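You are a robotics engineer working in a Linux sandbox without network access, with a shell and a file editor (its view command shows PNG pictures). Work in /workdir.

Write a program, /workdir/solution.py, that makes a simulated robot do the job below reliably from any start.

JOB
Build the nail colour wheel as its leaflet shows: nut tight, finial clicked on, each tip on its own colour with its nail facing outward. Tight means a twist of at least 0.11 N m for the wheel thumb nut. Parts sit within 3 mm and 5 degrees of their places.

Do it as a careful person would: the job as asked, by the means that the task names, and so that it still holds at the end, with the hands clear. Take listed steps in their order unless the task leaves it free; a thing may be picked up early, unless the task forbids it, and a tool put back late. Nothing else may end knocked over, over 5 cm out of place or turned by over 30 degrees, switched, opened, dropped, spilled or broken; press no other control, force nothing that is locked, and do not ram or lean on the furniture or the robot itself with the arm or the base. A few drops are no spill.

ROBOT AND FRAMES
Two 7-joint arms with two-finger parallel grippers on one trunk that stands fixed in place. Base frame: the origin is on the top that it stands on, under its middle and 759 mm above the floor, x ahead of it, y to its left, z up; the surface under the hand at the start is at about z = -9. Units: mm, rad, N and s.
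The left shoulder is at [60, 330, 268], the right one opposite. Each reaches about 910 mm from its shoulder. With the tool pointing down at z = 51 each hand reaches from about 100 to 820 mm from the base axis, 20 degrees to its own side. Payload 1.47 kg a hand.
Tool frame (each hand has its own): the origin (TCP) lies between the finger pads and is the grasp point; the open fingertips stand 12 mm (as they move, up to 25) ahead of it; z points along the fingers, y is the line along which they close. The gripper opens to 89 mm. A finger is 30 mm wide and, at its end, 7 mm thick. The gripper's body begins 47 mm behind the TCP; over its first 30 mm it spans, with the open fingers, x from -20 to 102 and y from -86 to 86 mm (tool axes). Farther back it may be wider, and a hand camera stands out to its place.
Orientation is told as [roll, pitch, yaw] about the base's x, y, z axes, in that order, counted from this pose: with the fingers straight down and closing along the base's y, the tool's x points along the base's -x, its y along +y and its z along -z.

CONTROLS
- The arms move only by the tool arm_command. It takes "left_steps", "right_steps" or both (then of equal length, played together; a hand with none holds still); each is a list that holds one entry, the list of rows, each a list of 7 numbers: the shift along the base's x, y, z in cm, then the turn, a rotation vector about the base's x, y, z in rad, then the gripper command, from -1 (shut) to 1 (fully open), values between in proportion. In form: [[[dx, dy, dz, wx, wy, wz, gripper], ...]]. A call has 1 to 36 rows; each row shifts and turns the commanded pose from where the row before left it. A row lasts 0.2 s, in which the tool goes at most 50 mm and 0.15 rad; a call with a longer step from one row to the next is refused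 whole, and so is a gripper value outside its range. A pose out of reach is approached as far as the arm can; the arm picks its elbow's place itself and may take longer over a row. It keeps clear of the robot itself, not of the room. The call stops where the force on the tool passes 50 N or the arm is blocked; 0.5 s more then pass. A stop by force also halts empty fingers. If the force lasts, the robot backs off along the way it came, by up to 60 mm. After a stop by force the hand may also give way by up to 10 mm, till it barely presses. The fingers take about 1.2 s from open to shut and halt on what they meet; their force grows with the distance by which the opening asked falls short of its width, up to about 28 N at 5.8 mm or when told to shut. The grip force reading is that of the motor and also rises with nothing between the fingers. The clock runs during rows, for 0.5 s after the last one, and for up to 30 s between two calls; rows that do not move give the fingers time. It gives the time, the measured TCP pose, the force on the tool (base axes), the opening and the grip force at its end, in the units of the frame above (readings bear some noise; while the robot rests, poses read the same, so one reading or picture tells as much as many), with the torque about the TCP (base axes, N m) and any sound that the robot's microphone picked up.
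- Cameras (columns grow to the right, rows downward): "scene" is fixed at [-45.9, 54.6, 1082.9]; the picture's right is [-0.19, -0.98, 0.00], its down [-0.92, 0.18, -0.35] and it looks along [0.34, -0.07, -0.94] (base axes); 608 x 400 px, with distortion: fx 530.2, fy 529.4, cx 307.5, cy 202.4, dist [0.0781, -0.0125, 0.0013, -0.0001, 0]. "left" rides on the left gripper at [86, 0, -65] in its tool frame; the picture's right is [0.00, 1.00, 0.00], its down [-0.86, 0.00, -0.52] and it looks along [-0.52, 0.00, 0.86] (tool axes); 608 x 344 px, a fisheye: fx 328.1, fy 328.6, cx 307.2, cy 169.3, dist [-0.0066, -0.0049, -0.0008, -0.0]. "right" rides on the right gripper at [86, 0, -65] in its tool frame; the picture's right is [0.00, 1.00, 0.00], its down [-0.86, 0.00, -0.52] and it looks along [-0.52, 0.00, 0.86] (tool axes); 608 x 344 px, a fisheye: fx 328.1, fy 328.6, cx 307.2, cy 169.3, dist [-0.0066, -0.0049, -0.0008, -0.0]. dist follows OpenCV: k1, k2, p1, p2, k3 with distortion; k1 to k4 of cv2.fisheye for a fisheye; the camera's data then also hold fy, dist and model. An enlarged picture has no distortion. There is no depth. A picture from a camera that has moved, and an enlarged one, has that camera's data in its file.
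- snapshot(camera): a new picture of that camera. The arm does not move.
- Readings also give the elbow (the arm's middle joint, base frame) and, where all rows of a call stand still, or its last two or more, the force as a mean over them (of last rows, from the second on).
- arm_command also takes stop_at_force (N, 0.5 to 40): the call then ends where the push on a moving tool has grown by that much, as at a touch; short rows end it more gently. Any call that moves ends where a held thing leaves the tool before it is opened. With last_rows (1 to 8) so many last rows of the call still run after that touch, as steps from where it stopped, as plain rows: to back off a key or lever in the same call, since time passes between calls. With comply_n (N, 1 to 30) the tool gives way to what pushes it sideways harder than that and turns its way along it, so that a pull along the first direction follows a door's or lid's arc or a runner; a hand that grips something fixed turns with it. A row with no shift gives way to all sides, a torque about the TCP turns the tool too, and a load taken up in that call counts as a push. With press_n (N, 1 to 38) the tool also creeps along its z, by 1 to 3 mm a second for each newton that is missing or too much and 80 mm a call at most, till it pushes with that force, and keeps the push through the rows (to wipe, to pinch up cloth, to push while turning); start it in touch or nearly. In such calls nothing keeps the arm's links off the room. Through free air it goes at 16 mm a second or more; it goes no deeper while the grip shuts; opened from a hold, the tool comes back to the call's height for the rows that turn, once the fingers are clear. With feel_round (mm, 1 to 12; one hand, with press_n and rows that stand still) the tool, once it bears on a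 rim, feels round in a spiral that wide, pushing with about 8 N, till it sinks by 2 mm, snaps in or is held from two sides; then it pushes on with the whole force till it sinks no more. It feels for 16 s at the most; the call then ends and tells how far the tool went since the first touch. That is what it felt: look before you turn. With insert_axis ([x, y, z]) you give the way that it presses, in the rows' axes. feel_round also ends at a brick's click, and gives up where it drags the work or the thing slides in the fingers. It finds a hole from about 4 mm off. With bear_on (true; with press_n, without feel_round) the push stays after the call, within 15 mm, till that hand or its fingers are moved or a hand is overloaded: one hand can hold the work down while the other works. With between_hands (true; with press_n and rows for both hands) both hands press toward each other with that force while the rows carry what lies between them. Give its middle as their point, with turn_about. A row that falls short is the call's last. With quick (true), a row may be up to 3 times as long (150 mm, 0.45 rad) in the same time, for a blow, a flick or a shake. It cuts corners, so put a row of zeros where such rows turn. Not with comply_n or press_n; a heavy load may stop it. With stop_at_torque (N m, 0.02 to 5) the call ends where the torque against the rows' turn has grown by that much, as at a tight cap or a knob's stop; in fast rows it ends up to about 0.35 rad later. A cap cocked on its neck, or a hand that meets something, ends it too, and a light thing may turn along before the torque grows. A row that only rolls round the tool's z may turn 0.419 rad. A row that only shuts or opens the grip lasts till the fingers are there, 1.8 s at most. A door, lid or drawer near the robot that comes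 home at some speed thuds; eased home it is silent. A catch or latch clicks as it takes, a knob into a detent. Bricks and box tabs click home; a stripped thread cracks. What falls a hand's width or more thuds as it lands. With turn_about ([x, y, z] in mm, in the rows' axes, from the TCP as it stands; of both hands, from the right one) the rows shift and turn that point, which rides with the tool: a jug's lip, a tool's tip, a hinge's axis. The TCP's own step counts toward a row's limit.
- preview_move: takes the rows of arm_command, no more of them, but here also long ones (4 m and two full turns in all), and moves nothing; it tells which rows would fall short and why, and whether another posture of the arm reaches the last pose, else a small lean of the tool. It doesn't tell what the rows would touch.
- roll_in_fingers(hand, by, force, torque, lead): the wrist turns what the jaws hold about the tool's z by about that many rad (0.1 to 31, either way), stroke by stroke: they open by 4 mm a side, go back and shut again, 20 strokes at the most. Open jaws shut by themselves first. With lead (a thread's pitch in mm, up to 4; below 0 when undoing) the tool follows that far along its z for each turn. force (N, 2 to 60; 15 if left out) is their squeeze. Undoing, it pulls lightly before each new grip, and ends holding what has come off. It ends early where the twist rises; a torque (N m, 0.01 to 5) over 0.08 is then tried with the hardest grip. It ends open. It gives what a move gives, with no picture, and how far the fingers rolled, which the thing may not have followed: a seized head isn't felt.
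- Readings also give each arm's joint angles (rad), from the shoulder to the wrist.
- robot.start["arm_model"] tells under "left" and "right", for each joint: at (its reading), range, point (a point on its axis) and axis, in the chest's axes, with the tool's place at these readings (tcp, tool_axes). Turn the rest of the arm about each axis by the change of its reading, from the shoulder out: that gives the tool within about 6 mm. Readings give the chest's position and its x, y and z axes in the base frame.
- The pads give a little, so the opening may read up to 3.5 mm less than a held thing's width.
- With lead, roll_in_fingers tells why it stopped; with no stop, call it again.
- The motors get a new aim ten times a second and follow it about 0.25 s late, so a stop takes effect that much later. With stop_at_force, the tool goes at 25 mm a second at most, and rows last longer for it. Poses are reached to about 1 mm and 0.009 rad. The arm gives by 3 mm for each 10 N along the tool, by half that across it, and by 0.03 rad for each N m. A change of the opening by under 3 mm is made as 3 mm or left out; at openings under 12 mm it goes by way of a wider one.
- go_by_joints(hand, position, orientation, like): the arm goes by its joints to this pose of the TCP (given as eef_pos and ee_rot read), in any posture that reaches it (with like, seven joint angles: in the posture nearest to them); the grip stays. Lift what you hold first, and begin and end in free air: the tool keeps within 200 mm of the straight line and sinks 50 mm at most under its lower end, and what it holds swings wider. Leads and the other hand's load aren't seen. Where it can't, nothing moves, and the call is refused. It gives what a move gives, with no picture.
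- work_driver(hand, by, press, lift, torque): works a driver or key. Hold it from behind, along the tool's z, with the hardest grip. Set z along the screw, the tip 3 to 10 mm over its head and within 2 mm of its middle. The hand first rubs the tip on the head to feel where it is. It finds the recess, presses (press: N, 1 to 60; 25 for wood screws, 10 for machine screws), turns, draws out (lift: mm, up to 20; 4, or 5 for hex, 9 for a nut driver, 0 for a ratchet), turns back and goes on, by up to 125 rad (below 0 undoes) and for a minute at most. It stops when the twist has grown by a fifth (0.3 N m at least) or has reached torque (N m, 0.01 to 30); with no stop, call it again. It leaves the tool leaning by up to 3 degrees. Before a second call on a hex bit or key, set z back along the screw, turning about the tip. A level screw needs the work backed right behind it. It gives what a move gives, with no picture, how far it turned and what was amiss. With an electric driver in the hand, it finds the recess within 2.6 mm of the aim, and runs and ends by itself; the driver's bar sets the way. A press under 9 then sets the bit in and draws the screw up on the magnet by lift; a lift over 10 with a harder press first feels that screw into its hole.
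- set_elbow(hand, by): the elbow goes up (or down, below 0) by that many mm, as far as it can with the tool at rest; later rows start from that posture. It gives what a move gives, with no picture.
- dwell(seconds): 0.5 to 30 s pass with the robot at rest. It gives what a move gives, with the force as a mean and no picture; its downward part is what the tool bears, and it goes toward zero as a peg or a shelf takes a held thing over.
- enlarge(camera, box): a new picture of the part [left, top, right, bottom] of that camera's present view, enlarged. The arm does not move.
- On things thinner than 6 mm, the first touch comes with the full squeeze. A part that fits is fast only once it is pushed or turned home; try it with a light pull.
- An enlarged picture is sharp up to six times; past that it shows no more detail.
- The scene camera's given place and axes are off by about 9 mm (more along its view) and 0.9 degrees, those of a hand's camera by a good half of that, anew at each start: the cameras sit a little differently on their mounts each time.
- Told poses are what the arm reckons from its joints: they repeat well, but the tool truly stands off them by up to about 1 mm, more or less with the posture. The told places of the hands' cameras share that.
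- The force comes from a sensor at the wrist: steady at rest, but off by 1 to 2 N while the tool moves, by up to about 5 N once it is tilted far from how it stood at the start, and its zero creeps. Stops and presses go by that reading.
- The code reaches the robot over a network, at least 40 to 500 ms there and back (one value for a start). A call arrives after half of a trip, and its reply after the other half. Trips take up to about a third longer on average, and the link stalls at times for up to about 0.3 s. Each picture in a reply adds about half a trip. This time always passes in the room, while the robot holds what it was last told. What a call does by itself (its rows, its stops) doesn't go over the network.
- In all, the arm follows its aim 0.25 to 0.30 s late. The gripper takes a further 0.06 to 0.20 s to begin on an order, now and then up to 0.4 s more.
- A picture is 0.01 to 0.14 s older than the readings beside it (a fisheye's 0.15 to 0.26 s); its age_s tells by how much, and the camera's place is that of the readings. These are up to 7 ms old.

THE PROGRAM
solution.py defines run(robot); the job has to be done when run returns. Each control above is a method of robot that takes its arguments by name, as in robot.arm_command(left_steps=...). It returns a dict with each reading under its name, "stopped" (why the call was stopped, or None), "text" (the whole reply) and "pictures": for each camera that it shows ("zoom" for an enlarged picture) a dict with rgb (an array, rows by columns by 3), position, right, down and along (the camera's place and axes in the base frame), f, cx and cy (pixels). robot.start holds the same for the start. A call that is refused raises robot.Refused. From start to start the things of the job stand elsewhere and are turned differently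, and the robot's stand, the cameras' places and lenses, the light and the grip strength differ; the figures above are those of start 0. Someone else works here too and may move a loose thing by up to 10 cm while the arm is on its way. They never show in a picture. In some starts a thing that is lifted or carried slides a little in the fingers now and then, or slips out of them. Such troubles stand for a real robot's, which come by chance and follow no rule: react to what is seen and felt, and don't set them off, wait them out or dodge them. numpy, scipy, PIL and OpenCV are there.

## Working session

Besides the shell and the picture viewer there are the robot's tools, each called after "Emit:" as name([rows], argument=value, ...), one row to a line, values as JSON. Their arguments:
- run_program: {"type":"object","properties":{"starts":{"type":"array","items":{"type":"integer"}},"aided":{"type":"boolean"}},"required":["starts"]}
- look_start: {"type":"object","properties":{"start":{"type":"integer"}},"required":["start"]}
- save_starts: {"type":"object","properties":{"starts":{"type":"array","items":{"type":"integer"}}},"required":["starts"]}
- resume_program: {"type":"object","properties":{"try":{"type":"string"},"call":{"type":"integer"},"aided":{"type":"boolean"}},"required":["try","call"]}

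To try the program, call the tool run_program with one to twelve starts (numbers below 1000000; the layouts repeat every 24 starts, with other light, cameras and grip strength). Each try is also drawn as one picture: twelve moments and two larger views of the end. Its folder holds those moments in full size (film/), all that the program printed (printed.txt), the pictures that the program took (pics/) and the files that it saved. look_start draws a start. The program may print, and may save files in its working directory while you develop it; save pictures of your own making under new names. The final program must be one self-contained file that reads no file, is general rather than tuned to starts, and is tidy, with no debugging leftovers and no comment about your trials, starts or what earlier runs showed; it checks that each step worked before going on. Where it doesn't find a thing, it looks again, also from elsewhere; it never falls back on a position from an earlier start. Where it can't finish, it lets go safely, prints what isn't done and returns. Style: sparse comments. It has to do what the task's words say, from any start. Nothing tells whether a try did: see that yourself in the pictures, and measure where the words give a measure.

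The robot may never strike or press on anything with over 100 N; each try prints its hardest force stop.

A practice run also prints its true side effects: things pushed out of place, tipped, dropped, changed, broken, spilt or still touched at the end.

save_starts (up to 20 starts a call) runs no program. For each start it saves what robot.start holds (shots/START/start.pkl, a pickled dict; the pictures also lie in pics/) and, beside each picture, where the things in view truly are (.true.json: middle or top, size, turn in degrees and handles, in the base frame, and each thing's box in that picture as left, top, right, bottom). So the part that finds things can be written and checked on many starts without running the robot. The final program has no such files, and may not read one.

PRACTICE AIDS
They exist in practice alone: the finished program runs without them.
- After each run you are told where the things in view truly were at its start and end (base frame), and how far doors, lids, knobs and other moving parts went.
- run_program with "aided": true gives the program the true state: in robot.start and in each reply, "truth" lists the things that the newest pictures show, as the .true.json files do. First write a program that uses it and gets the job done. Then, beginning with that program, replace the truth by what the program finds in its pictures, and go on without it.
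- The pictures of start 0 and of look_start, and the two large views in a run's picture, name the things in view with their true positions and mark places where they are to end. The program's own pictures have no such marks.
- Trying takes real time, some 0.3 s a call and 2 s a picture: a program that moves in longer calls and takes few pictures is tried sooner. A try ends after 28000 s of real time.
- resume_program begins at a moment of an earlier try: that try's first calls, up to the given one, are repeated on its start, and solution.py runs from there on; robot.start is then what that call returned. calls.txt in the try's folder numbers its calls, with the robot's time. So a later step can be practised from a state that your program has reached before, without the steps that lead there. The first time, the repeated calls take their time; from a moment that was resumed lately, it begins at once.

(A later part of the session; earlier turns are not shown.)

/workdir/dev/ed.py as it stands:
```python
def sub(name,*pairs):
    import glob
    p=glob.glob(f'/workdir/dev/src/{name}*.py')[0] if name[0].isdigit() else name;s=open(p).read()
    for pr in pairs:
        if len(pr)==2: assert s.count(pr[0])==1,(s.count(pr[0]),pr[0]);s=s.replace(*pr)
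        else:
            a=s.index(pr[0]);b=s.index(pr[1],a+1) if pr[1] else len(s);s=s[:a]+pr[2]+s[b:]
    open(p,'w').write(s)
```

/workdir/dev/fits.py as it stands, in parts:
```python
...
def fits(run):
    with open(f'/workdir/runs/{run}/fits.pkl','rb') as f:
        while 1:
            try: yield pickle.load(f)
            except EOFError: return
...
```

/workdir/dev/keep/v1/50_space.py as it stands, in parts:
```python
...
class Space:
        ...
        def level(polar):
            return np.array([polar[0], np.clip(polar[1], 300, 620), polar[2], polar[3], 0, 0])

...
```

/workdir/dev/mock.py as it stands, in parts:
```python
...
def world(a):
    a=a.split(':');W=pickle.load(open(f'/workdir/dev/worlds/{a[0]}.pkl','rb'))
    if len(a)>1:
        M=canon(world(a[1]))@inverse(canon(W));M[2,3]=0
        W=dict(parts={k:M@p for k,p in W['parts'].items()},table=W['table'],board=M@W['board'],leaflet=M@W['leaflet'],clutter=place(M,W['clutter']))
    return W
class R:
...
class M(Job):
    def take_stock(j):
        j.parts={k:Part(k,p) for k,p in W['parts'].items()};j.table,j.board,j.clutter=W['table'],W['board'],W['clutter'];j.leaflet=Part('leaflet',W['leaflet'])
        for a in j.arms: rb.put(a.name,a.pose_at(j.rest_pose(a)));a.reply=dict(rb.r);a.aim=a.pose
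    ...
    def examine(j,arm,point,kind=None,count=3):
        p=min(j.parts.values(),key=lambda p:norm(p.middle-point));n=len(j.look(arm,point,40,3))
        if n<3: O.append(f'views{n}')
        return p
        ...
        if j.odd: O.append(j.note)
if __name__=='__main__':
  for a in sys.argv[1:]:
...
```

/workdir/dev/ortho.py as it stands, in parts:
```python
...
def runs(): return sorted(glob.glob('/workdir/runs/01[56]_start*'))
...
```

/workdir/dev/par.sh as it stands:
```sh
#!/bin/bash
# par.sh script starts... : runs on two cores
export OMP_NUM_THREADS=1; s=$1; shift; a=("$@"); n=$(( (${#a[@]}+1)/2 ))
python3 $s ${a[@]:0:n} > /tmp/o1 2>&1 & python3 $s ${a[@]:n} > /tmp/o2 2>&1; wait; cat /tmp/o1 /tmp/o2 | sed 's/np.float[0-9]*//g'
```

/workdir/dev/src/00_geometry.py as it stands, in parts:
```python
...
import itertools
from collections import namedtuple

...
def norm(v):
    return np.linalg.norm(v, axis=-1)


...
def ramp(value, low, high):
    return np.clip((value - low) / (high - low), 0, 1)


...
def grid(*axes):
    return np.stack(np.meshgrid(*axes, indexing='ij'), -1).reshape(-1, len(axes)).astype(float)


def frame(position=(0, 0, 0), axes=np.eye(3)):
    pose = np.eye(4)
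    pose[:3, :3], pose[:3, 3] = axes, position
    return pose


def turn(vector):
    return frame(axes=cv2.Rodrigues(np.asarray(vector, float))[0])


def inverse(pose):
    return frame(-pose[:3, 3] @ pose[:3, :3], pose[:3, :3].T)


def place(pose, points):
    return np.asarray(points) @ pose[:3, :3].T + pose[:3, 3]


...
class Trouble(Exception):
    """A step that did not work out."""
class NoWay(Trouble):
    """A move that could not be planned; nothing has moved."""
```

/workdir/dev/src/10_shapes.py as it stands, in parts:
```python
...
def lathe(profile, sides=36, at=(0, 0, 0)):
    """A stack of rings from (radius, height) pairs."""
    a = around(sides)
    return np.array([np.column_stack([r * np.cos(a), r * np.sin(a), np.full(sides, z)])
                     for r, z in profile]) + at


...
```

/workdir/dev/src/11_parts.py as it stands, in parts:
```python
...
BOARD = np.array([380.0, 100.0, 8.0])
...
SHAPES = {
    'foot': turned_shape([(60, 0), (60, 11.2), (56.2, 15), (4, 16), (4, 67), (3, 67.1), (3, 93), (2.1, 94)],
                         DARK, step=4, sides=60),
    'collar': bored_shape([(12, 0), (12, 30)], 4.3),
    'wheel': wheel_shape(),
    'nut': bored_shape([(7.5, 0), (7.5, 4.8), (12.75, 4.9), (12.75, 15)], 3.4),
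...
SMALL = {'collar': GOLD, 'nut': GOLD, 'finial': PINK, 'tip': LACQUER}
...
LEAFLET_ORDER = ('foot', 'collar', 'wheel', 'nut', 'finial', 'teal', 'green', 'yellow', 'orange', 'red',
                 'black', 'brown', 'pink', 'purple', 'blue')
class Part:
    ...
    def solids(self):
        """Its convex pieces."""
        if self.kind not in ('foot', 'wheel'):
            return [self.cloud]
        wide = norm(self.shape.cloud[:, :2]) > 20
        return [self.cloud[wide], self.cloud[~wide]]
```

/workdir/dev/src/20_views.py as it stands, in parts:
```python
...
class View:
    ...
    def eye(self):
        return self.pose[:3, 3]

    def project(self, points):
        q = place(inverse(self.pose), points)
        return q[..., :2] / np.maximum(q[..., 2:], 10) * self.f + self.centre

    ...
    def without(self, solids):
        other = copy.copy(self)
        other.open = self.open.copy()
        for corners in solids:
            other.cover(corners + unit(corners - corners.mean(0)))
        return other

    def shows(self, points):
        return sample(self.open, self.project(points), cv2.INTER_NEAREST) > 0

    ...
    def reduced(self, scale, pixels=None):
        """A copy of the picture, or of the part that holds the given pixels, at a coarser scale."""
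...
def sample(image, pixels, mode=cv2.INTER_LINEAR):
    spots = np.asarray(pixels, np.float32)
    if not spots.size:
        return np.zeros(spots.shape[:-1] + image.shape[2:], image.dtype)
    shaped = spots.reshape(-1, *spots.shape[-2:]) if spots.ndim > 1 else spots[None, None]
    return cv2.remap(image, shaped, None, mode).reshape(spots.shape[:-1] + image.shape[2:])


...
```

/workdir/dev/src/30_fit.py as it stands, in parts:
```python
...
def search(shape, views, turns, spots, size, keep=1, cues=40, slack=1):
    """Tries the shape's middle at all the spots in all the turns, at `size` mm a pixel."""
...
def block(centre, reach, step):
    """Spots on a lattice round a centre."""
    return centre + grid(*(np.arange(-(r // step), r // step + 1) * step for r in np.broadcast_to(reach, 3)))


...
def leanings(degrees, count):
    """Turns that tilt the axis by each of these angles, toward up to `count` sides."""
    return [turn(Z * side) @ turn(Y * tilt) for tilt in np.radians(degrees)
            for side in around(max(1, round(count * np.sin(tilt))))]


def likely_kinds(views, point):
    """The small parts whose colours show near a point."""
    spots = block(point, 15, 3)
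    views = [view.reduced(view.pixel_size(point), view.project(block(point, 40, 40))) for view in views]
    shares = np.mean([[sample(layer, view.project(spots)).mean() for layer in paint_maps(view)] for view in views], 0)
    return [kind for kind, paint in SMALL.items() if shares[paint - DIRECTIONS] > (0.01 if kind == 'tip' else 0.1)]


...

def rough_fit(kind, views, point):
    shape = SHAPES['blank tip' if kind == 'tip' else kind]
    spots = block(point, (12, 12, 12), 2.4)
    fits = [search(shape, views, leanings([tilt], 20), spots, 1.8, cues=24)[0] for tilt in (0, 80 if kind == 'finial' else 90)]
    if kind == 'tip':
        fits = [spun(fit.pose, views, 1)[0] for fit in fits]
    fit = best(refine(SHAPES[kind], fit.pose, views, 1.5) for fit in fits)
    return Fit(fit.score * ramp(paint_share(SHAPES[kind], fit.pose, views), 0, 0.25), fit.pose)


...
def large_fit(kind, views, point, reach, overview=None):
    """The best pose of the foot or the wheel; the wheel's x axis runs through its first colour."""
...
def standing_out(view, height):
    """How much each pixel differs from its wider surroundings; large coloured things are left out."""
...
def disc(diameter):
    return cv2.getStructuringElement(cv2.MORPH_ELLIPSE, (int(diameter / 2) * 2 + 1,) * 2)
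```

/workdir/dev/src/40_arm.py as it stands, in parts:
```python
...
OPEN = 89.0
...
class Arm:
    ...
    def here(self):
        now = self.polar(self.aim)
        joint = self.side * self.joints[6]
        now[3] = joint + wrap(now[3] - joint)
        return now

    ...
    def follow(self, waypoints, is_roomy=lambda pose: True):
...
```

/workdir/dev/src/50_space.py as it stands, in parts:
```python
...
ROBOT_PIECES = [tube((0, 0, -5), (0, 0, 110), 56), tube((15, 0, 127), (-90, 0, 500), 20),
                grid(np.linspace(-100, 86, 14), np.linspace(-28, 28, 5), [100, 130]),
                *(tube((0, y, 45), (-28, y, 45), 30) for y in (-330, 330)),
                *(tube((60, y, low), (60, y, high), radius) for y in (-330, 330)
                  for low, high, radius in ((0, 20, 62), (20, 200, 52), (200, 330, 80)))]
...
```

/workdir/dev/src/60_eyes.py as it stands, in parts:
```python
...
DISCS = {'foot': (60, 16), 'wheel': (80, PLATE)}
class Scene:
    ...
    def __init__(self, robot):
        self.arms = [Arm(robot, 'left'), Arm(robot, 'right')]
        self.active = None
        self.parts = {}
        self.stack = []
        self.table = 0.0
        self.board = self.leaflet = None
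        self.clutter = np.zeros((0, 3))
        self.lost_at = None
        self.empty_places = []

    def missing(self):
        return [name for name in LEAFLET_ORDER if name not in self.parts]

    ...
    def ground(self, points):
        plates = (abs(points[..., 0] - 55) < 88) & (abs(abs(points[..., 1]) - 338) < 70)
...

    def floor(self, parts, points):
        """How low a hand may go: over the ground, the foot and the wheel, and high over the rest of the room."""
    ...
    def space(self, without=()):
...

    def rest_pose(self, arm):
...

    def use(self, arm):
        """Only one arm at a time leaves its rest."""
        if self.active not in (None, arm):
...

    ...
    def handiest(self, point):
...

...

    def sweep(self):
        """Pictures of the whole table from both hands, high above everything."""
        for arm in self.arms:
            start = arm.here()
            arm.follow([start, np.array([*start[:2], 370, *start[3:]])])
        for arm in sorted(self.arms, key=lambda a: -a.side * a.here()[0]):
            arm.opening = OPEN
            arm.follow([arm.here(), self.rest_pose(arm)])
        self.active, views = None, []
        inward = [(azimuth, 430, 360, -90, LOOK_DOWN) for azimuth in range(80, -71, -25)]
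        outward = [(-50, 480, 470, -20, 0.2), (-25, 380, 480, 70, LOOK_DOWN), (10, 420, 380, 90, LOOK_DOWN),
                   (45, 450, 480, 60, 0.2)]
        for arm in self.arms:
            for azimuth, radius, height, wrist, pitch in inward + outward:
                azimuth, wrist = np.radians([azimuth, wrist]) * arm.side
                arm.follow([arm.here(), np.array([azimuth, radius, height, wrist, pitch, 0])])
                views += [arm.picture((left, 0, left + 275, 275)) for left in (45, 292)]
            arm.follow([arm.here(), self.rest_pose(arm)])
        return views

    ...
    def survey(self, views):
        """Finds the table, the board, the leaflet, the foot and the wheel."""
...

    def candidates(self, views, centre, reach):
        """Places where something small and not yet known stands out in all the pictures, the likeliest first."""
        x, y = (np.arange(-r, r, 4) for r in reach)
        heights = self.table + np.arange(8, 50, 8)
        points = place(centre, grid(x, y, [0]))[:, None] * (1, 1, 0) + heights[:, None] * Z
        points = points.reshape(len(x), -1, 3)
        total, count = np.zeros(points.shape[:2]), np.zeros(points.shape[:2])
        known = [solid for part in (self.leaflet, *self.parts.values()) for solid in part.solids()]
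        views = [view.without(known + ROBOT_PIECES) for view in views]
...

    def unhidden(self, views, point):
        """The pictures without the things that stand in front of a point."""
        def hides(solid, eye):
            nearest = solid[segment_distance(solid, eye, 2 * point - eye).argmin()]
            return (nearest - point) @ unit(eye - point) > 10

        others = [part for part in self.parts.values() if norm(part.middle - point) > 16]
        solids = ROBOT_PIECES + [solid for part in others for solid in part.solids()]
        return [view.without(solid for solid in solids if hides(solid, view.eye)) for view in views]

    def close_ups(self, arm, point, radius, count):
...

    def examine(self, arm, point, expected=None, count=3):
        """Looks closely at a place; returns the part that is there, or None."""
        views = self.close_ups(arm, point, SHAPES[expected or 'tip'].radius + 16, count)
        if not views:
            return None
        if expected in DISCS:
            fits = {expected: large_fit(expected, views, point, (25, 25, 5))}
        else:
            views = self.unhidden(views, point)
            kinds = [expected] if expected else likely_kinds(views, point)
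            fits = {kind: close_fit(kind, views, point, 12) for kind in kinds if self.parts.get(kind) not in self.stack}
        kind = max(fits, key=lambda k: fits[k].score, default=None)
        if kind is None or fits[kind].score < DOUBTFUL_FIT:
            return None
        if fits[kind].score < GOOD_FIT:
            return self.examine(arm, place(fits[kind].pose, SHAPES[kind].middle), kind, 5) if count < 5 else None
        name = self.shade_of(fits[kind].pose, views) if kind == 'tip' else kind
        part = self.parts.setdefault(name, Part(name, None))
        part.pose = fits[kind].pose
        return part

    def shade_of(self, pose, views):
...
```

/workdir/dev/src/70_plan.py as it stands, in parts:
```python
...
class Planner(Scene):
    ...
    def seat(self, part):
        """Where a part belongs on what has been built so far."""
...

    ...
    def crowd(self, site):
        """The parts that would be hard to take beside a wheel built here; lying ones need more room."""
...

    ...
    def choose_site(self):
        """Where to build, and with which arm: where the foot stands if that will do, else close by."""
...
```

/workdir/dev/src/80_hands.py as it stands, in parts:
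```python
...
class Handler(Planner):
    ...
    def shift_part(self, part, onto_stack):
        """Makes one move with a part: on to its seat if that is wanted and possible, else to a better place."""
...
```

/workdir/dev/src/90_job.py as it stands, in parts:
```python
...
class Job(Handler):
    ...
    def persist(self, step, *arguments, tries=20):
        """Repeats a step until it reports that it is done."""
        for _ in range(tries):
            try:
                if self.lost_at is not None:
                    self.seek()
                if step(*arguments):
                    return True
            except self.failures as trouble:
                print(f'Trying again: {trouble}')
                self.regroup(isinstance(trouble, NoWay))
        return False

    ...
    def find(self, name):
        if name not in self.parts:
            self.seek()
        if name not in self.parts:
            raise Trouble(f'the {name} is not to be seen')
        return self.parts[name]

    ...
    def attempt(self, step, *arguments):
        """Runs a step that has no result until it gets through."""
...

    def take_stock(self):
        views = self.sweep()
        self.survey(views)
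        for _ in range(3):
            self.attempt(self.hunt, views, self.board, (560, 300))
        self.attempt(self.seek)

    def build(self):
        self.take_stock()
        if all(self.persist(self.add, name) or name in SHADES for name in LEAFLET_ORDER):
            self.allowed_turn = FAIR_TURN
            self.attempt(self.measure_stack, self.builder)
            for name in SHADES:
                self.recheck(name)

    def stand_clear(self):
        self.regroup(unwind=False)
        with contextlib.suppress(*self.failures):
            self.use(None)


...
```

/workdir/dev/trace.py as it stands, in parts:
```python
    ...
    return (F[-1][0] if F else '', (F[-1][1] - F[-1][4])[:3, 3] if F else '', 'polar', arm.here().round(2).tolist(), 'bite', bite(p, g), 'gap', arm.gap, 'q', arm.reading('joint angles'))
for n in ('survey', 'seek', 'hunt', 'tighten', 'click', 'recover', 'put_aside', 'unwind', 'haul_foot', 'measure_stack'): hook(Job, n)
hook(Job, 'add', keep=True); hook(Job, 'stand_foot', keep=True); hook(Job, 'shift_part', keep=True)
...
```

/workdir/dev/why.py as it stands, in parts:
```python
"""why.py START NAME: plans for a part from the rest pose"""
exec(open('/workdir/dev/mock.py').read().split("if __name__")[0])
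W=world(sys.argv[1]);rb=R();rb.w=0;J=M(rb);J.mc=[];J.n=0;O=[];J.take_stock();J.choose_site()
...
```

```bash
cd /workdir
PYTHONPATH=dev python3 - <<'E'
from ed import sub
sub('00',("from collections import namedtuple","from collections import Counter, namedtuple"),
('''    """A move that could not be planned; nothing has moved."""''','''    """A pose that the arm cannot get to."""


class Gone(Trouble):
    """A part that has been looked for in vain."""'''))
sub('60',("        self.empty_places = []\n","        self.searches = Counter()\n        self.empty_places = []\n"),
("    def candidates(self","    def unhidden",'''    def blobs(self, views, centre, reach):
        """Places where something small stands out in all the pictures."""
        x, y = (np.arange(-r, r, 4) for r in reach)
        heights = self.table + np.arange(8, 50, 8)
        points = place(centre, grid(x, y, [0]))[:, None] * (1, 1, 0) + heights[:, None] * Z
        points = points.reshape(len(x), -1, 3)
        total, count = np.zeros(points.shape[:2]), np.zeros(points.shape[:2])
        for view in views:
            view = view.reduced((view.eye[2] - self.table) / view.f / 1.5)
            pixels, change = view.project(points), standing_out(view, self.table)
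            shown = sample(cv2.erode(view.open, disc(5)), pixels)
            total += np.sqrt(sample(change, pixels)) * shown
            count += shown
        scores = (total / (count + 0.7)).reshape(len(x), len(y), -1).max(2)
        points = points[:, ::len(heights)] * (1, 1, 0) + (self.table + 22) * Z
        scores *= self.floor((), points) < self.table + 50
        peaks = (scores == ndimage.maximum_filter(scores, footprint=disc(7))) & (scores > 0.35)
        return points[peaks][np.argsort(-scores[peaks])[:60]]

    def candidates(self, views, points):
        """The places near these points at which something looks like a small part, the likeliest first."""
        found, levels = [], (self.ground, self.space().ground)
        for point in points:
            near = sorted((view for view in views if view.shows(point)), key=lambda view: norm(view.eye - point))[:4]
            for kind in likely_kinds(near, point) if near else ():
                score, pose = rough_fit(kind, near, point)
                cloud, middle = place(pose, SHAPES[kind].cloud), place(pose, SHAPES[kind].middle)
                afloat = ramp(min(abs((cloud[:, 2] - level(cloud)).min()) for level in levels), 4, 12)
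                in_vain = sum(norm(middle - other) < 12 for other in self.empty_places)
                found.append((score * min(1, 0.7 * len(near)) * (1 - 0.4 * afloat) * 0.5 ** in_vain, middle))
        found = [point for score, point in sorted(found, key=lambda pair: -pair[0]) if score > 0.15]
        return [point for k, point in enumerate(found) if all(norm(point - other) > 16 for other in found[:k])]

    def follow_up(self, views, points):
        """Looks closely at whatever might be a missing part."""
        points, count = self.candidates(views, points), len(self.missing())
        points[:count] = sorted(points[:count], key=lambda point: point[1])
        for point in points[:count + 3]:
            is_new = all(norm(part.middle - point) > 16 for part in self.parts.values())
            if self.missing() and is_new and not self.examine(self.handiest(point), point):
                self.empty_places.append(point)

    def hunt(self, views, centre, reach):
        """Looks for the missing parts on the open table."""
        for kind in DISCS.keys() & self.missing():
            point = centre[:3, 3] * (1, 1, 0) + (self.table + BOARD[2]) * Z + SHAPES[kind].middle
            point = place(large_fit(kind, views, point, (*reach, 0)).pose, SHAPES[kind].middle)
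            self.examine(self.handiest(point), point, kind)
        if self.missing():
            known = [solid for part in (self.leaflet, *self.parts.values()) for solid in part.solids()]
            views = [view.without(known + ROBOT_PIECES) for view in views]
            self.follow_up(views, self.blobs(views, centre, reach))

    def hunt_round(self, point):
        point = point * (1, 1, 0)
        views = self.close_ups(self.handiest(point), point, 180, 3)
        if views:
            self.hunt(views, frame(point), (170, 170))

    def hunt_everywhere(self, views=None):
        views = views or self.sweep()
        for _ in range(3):
            self.hunt(views, self.board, (700, 340))

    def comb(self, point, reach):
        """Looks for the outlines of the missing parts in a place where they do not stand out."""
        views = self.close_ups(self.handiest(point), point, reach + 25, 4)
        known = [part.cloud for part in self.parts.values() if part.kind in SMALL and part.kind != 'collar']
        views = [view.without(known) for view in self.unhidden(views, point)]
        shapes = {rough_shape(Part(name, None).kind) for name in self.missing() if name not in DISCS and views}
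        spots = block(point, (reach, reach, 9), 3)
        self.follow_up(views, [place(pose, shape.middle) for shape in shapes
                               for _, pose in search(shape, views, leanings([0, 90], 24), spots, 1.5, 10, 30)])

    def seek(self):
        """Looks for the missing parts: where one was lost, on and under the wheel, then all over the table."""
        near, self.lost_at = self.lost_at, None
        searches = [] if near is None else [(self.hunt_round, near)]
        for part in filter(None, map(self.parts.get, ('wheel', 'foot'))):
            if part not in self.stack[:-2] or part.kind == 'wheel':
                searches.append((self.comb, place(part.pose, (DISCS[part.kind][1] + 17) * Z), 84))
        if self.parts.get('wheel') in self.stack:
            searches += [(self.comb, spot, 48) for spot in place(self.parts['foot'].pose, lathe([(85, 12)], 6)[0])]
        searches.append((self.hunt_everywhere,))
        searches += [(self.hunt_round, spot) for spot in place(self.board, grid(range(-450, 451, 300), [-160, 130], [0]))]
        self.searches.update(self.missing())
        for method, *arguments in searches:
            if any(self.searches[name] <= 2 for name in self.missing()):
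                method(*arguments)

'''),
("        part.pose = fits[kind].pose\n","        part.pose = fits[kind].pose\n        del self.searches[name]\n"),
('''    def sweep(self):
        """Pictures of the whole table from both hands, high above everything."""
''','''    def go_to_rest(self):
        """The first move, made high above everything."""
'''),
("""        self.active, views = None, []
""","""
    def sweep(self):
        \"\"\"Pictures of the whole table from both hands, high above everything.\"\"\"
        self.use(None)
        views = []
"""),
("""        for arm in self.arms:
            for azimuth, radius""","""        for arm in self.arms:
            self.active, arm.opening = arm, OPEN
            for azimuth, radius"""),
("""            arm.follow([arm.here(), self.rest_pose(arm)])
        return views""","""            arm.follow([arm.here(), self.rest_pose(arm)])
        self.active = None
        return views"""))
sub('30',("""def rough_fit(kind, views, point):
    shape = SHAPES['blank tip' if kind == 'tip' else kind]
""","""def rough_shape(kind):
    return SHAPES['blank tip' if kind == 'tip' else kind]


def rough_fit(kind, views, point):
    shape = rough_shape(kind)
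"""),("    shape = SHAPES['blank tip' if kind == 'tip' else kind]\n    turns","    shape = rough_shape(kind)\n    turns"))
sub('90',("    def take_stock(self","    def build",""),
("        self.take_stock()\n","        self.take_stock()\n        self.attempt(self.seek)\n"),
("    def build(self):","""    def take_stock(self):
        self.go_to_rest()
        views = self.sweep()
        self.survey(views)
        self.attempt(self.hunt_everywhere, views)

    def build(self):"""),
("            raise Trouble(f'the {name} is not to be seen')","            raise Gone(f'the {name} is not to be seen')"),
("            except self.failures as trouble:\n                print(f'Trying again","            except Gone:\n                break\n            except self.failures as trouble:\n                print(f'Trying again"),
("""    def stand_clear(self):
""","""    def stand_clear(self):
        if self.leaflet is None:
            return
"""))
sub('dev/trace.py',("'survey', 'seek', 'hunt',","'survey', 'seek', 'hunt', 'comb',"))
E
cat > dev/onwheel.py <<'E'
"""onwheel.py on|under N: can the planner retrieve a fallen tip?"""
exec(open('/workdir/dev/mock.py').read().split("if __name__")[0])
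mode=sys.argv[1];rng=np.random.default_rng(1);res=[]
for it in range(int(os.environ.get('N',30))):
    W=world(['39','33','27'][it%3]);rb=R();rb.w=0;J=M(rb);J.mc=[];J.n=0;O=[];J.take_stock();J.choose_site();k=5+rng.integers(10)
    J.parts['foot'].pose=frame(J.site);J.stack=[J.parts['foot']]
    for n in LEAFLET_ORDER[1:k]: p=J.parts[n];p.pose=J.seat(p)@turn(Z*rng.uniform(0,6)*(n=='wheel'));J.stack.append(p)
    for p in J.crowd(J.site):
        if p.name!=LEAFLET_ORDER[k]: del J.parts[p.name]
    part=J.parts[LEAFLET_ORDER[k]];w=J.parts['wheel'].pose
    while 1:
        r=np.sqrt(rng.uniform(*((20**2,80**2) if mode=='on' else (65**2,115**2))));z=14 if mode=='on' else -37
        part.pose=w@turn(Z*rng.uniform(0,7))@frame((r,0,z))@turn(Z*rng.uniform(0,7))@turn(Y*1.59)@turn(Z*rng.uniform(0,7))@frame(-12*Z)
        c=place(inverse(w),part.cloud);rr=norm(c[:,:2]);obs=place(inverse(w),J.space([part]).cloud);obs=obs[(obs[:,2]>7)&(obs[:,2]<24)]
        if (rr.min()>16 and cKDTree(obs[:,:2]).query(c[:,:2])[0].min()>1.5) if mode=='on' else rr.min()>60: break
    if mode!='on': part.pose[2,3]-=(part.cloud[:,2]-J.ground(part.cloud)).min()
    J.measured={(a,J.parts['wheel']) for a in J.arms};J.note='';t0=time.time()
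    try: J.shift_part(part,True);ok=J.note
    except Trouble as e: ok='FAIL'
    res.append(f'r{r:.0f}k{k-5} {ok[ok.find(" ")+1:-1] if ok!="FAIL" else ok}')
print(mode,'; '.join(sorted(res,key=lambda s:int(s[1:s.index('k')]))))
E
time dev/par.sh dev/onwheel.py on under
```

```text
on r28k4 FAIL; r28k4 FAIL; r30k9 FAIL; r31k9 FAIL; r33k0 FAIL; r35k9 FAIL; r35k9 FAIL; r35k9 FAIL; r36k5 l54 b4.0 c3; r38k3 FAIL; r39k7 FAIL; r40k8 FAIL; r43k5 FAIL; r44k1 l15 b2.4 c2; r45k0 l12 b3.9 c2E; r45k0 l1 b6.9 c3E; r45k9 l1 b6.0 c2E; r48k5 l30 b4.3 c3; r52k9 l12 b4.8 c3E; r60k1 l1 b6.9 c2E; r63k3 FAIL; r66k3 l12 b6.0 c5E; r69k3 FAIL; r72k4 FAIL; r74k6 l51 b4.7 c4; r77k8 l48 b4.5 c4; r78k4 l40 b7.8 c2; r79k8 l53 b7.9 c4; r80k5 l12 b5.7 c4E; r80k3 l65 b6.0 c3
under r78k5 FAIL; r78k4 FAIL; r81k6 FAIL; r82k5 FAIL; r82k3 FAIL; r84k8 FAIL; r84k5 FAIL; r88k7 FAIL; r90k4 FAIL; r90k2 FAIL; r91k0 l8 b10.0 c15; r92k0 FAIL; r93k5 FAIL; r94k3 FAIL; r95k5 l12 b4.1 c7E; r95k4 l31 b3.8 c12; r97k3 l1 b6.0 c4E; r99k4 FAIL; r100k5 FAIL; r100k9 FAIL; r105k4 l61 b6.6 c12; r106k4 l1 b7.0 c12; r106k5 l39 b3.7 c12; r107k8 l8 b2.2 c5; r107k0 l30 b4.4 c6; r110k8 l1 b7.0 c13; r112k7 l31 b6.3 c3; r112k8 FAIL; r114k4 l61 b6.5 c12; r114k6 l29 b6.5 c5
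real	0m57.324s
user	1m46.955s
sys	0m2.615s
```

```bash
cd /workdir && wc -l dev/src/*.py && cat dev/build.sh && ls dev runs 2>/dev/null | head -100
```

```text
   106 dev/src/00_geometry.py
   111 dev/src/10_shapes.py
   112 dev/src/11_parts.py
   157 dev/src/20_views.py
   296 dev/src/30_fit.py
   219 dev/src/40_arm.py
   119 dev/src/50_space.py
   327 dev/src/60_eyes.py
   230 dev/src/70_plan.py
   241 dev/src/80_hands.py
   188 dev/src/90_job.py
  2106 total
#!/bin/bash
# build.sh [extra files]: concatenates dev/src/*.py (+ extras) into solution.py
cd /workdir; python3 - "$@" <<'P'
import glob,sys
open('solution.py','w').write('\n\n\n'.join(open(f).read().strip('\n') for f in sorted(glob.glob('dev/src/*.py'))+sys.argv[1:])+'\n')
P
python3 -m py_compile solution.py && wc -l solution.py; rm -rf __pycache__
dev:
base0.py
base1.py
build.sh
collect.py
collect2.py
crop.py
ed.py
exp_elbow.py
feat
feat.py
fits.py
fk.py
keep
lay.py
mkworlds.py
mkworlds2.py
mock.py
mont.py
off.py
onwheel.py
ortho.py
par.sh
rank.py
rect.py
shapefit.py
show.sh
src
survey2.py
t_drop.py
test_close.py
test_survey.py
tops.py
trace.py
why.py
worlds

runs:
003_start9
004_start9
005_start9
006_start15
007_start15
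008_start15
009_start15
010_start15
011_start15
012_start15
013_start15
014_start32
015_start24
015_start25
015_start26
015_start27
015_start28
015_start29
015_start30
015_start31
015_start32
015_start33
015_start34
015_start35
016_start36
016_start37
016_start38
016_start39
016_start40
016_start41
016_start42
016_start43
016_start44
016_start45
016_start46
016_start47
017_start33
017_start41
018_start33
018_start39
019_start33
019_start39
019_start45
020_start39
022_start101
022_start48
022_start49
022_start54
022_start55
022_start56
022_start58
022_start62
022_start64
022_start65
022_start71
023_start48
024_start101
024_start72
024_start73
024_start77
024_start78
024_start80
```

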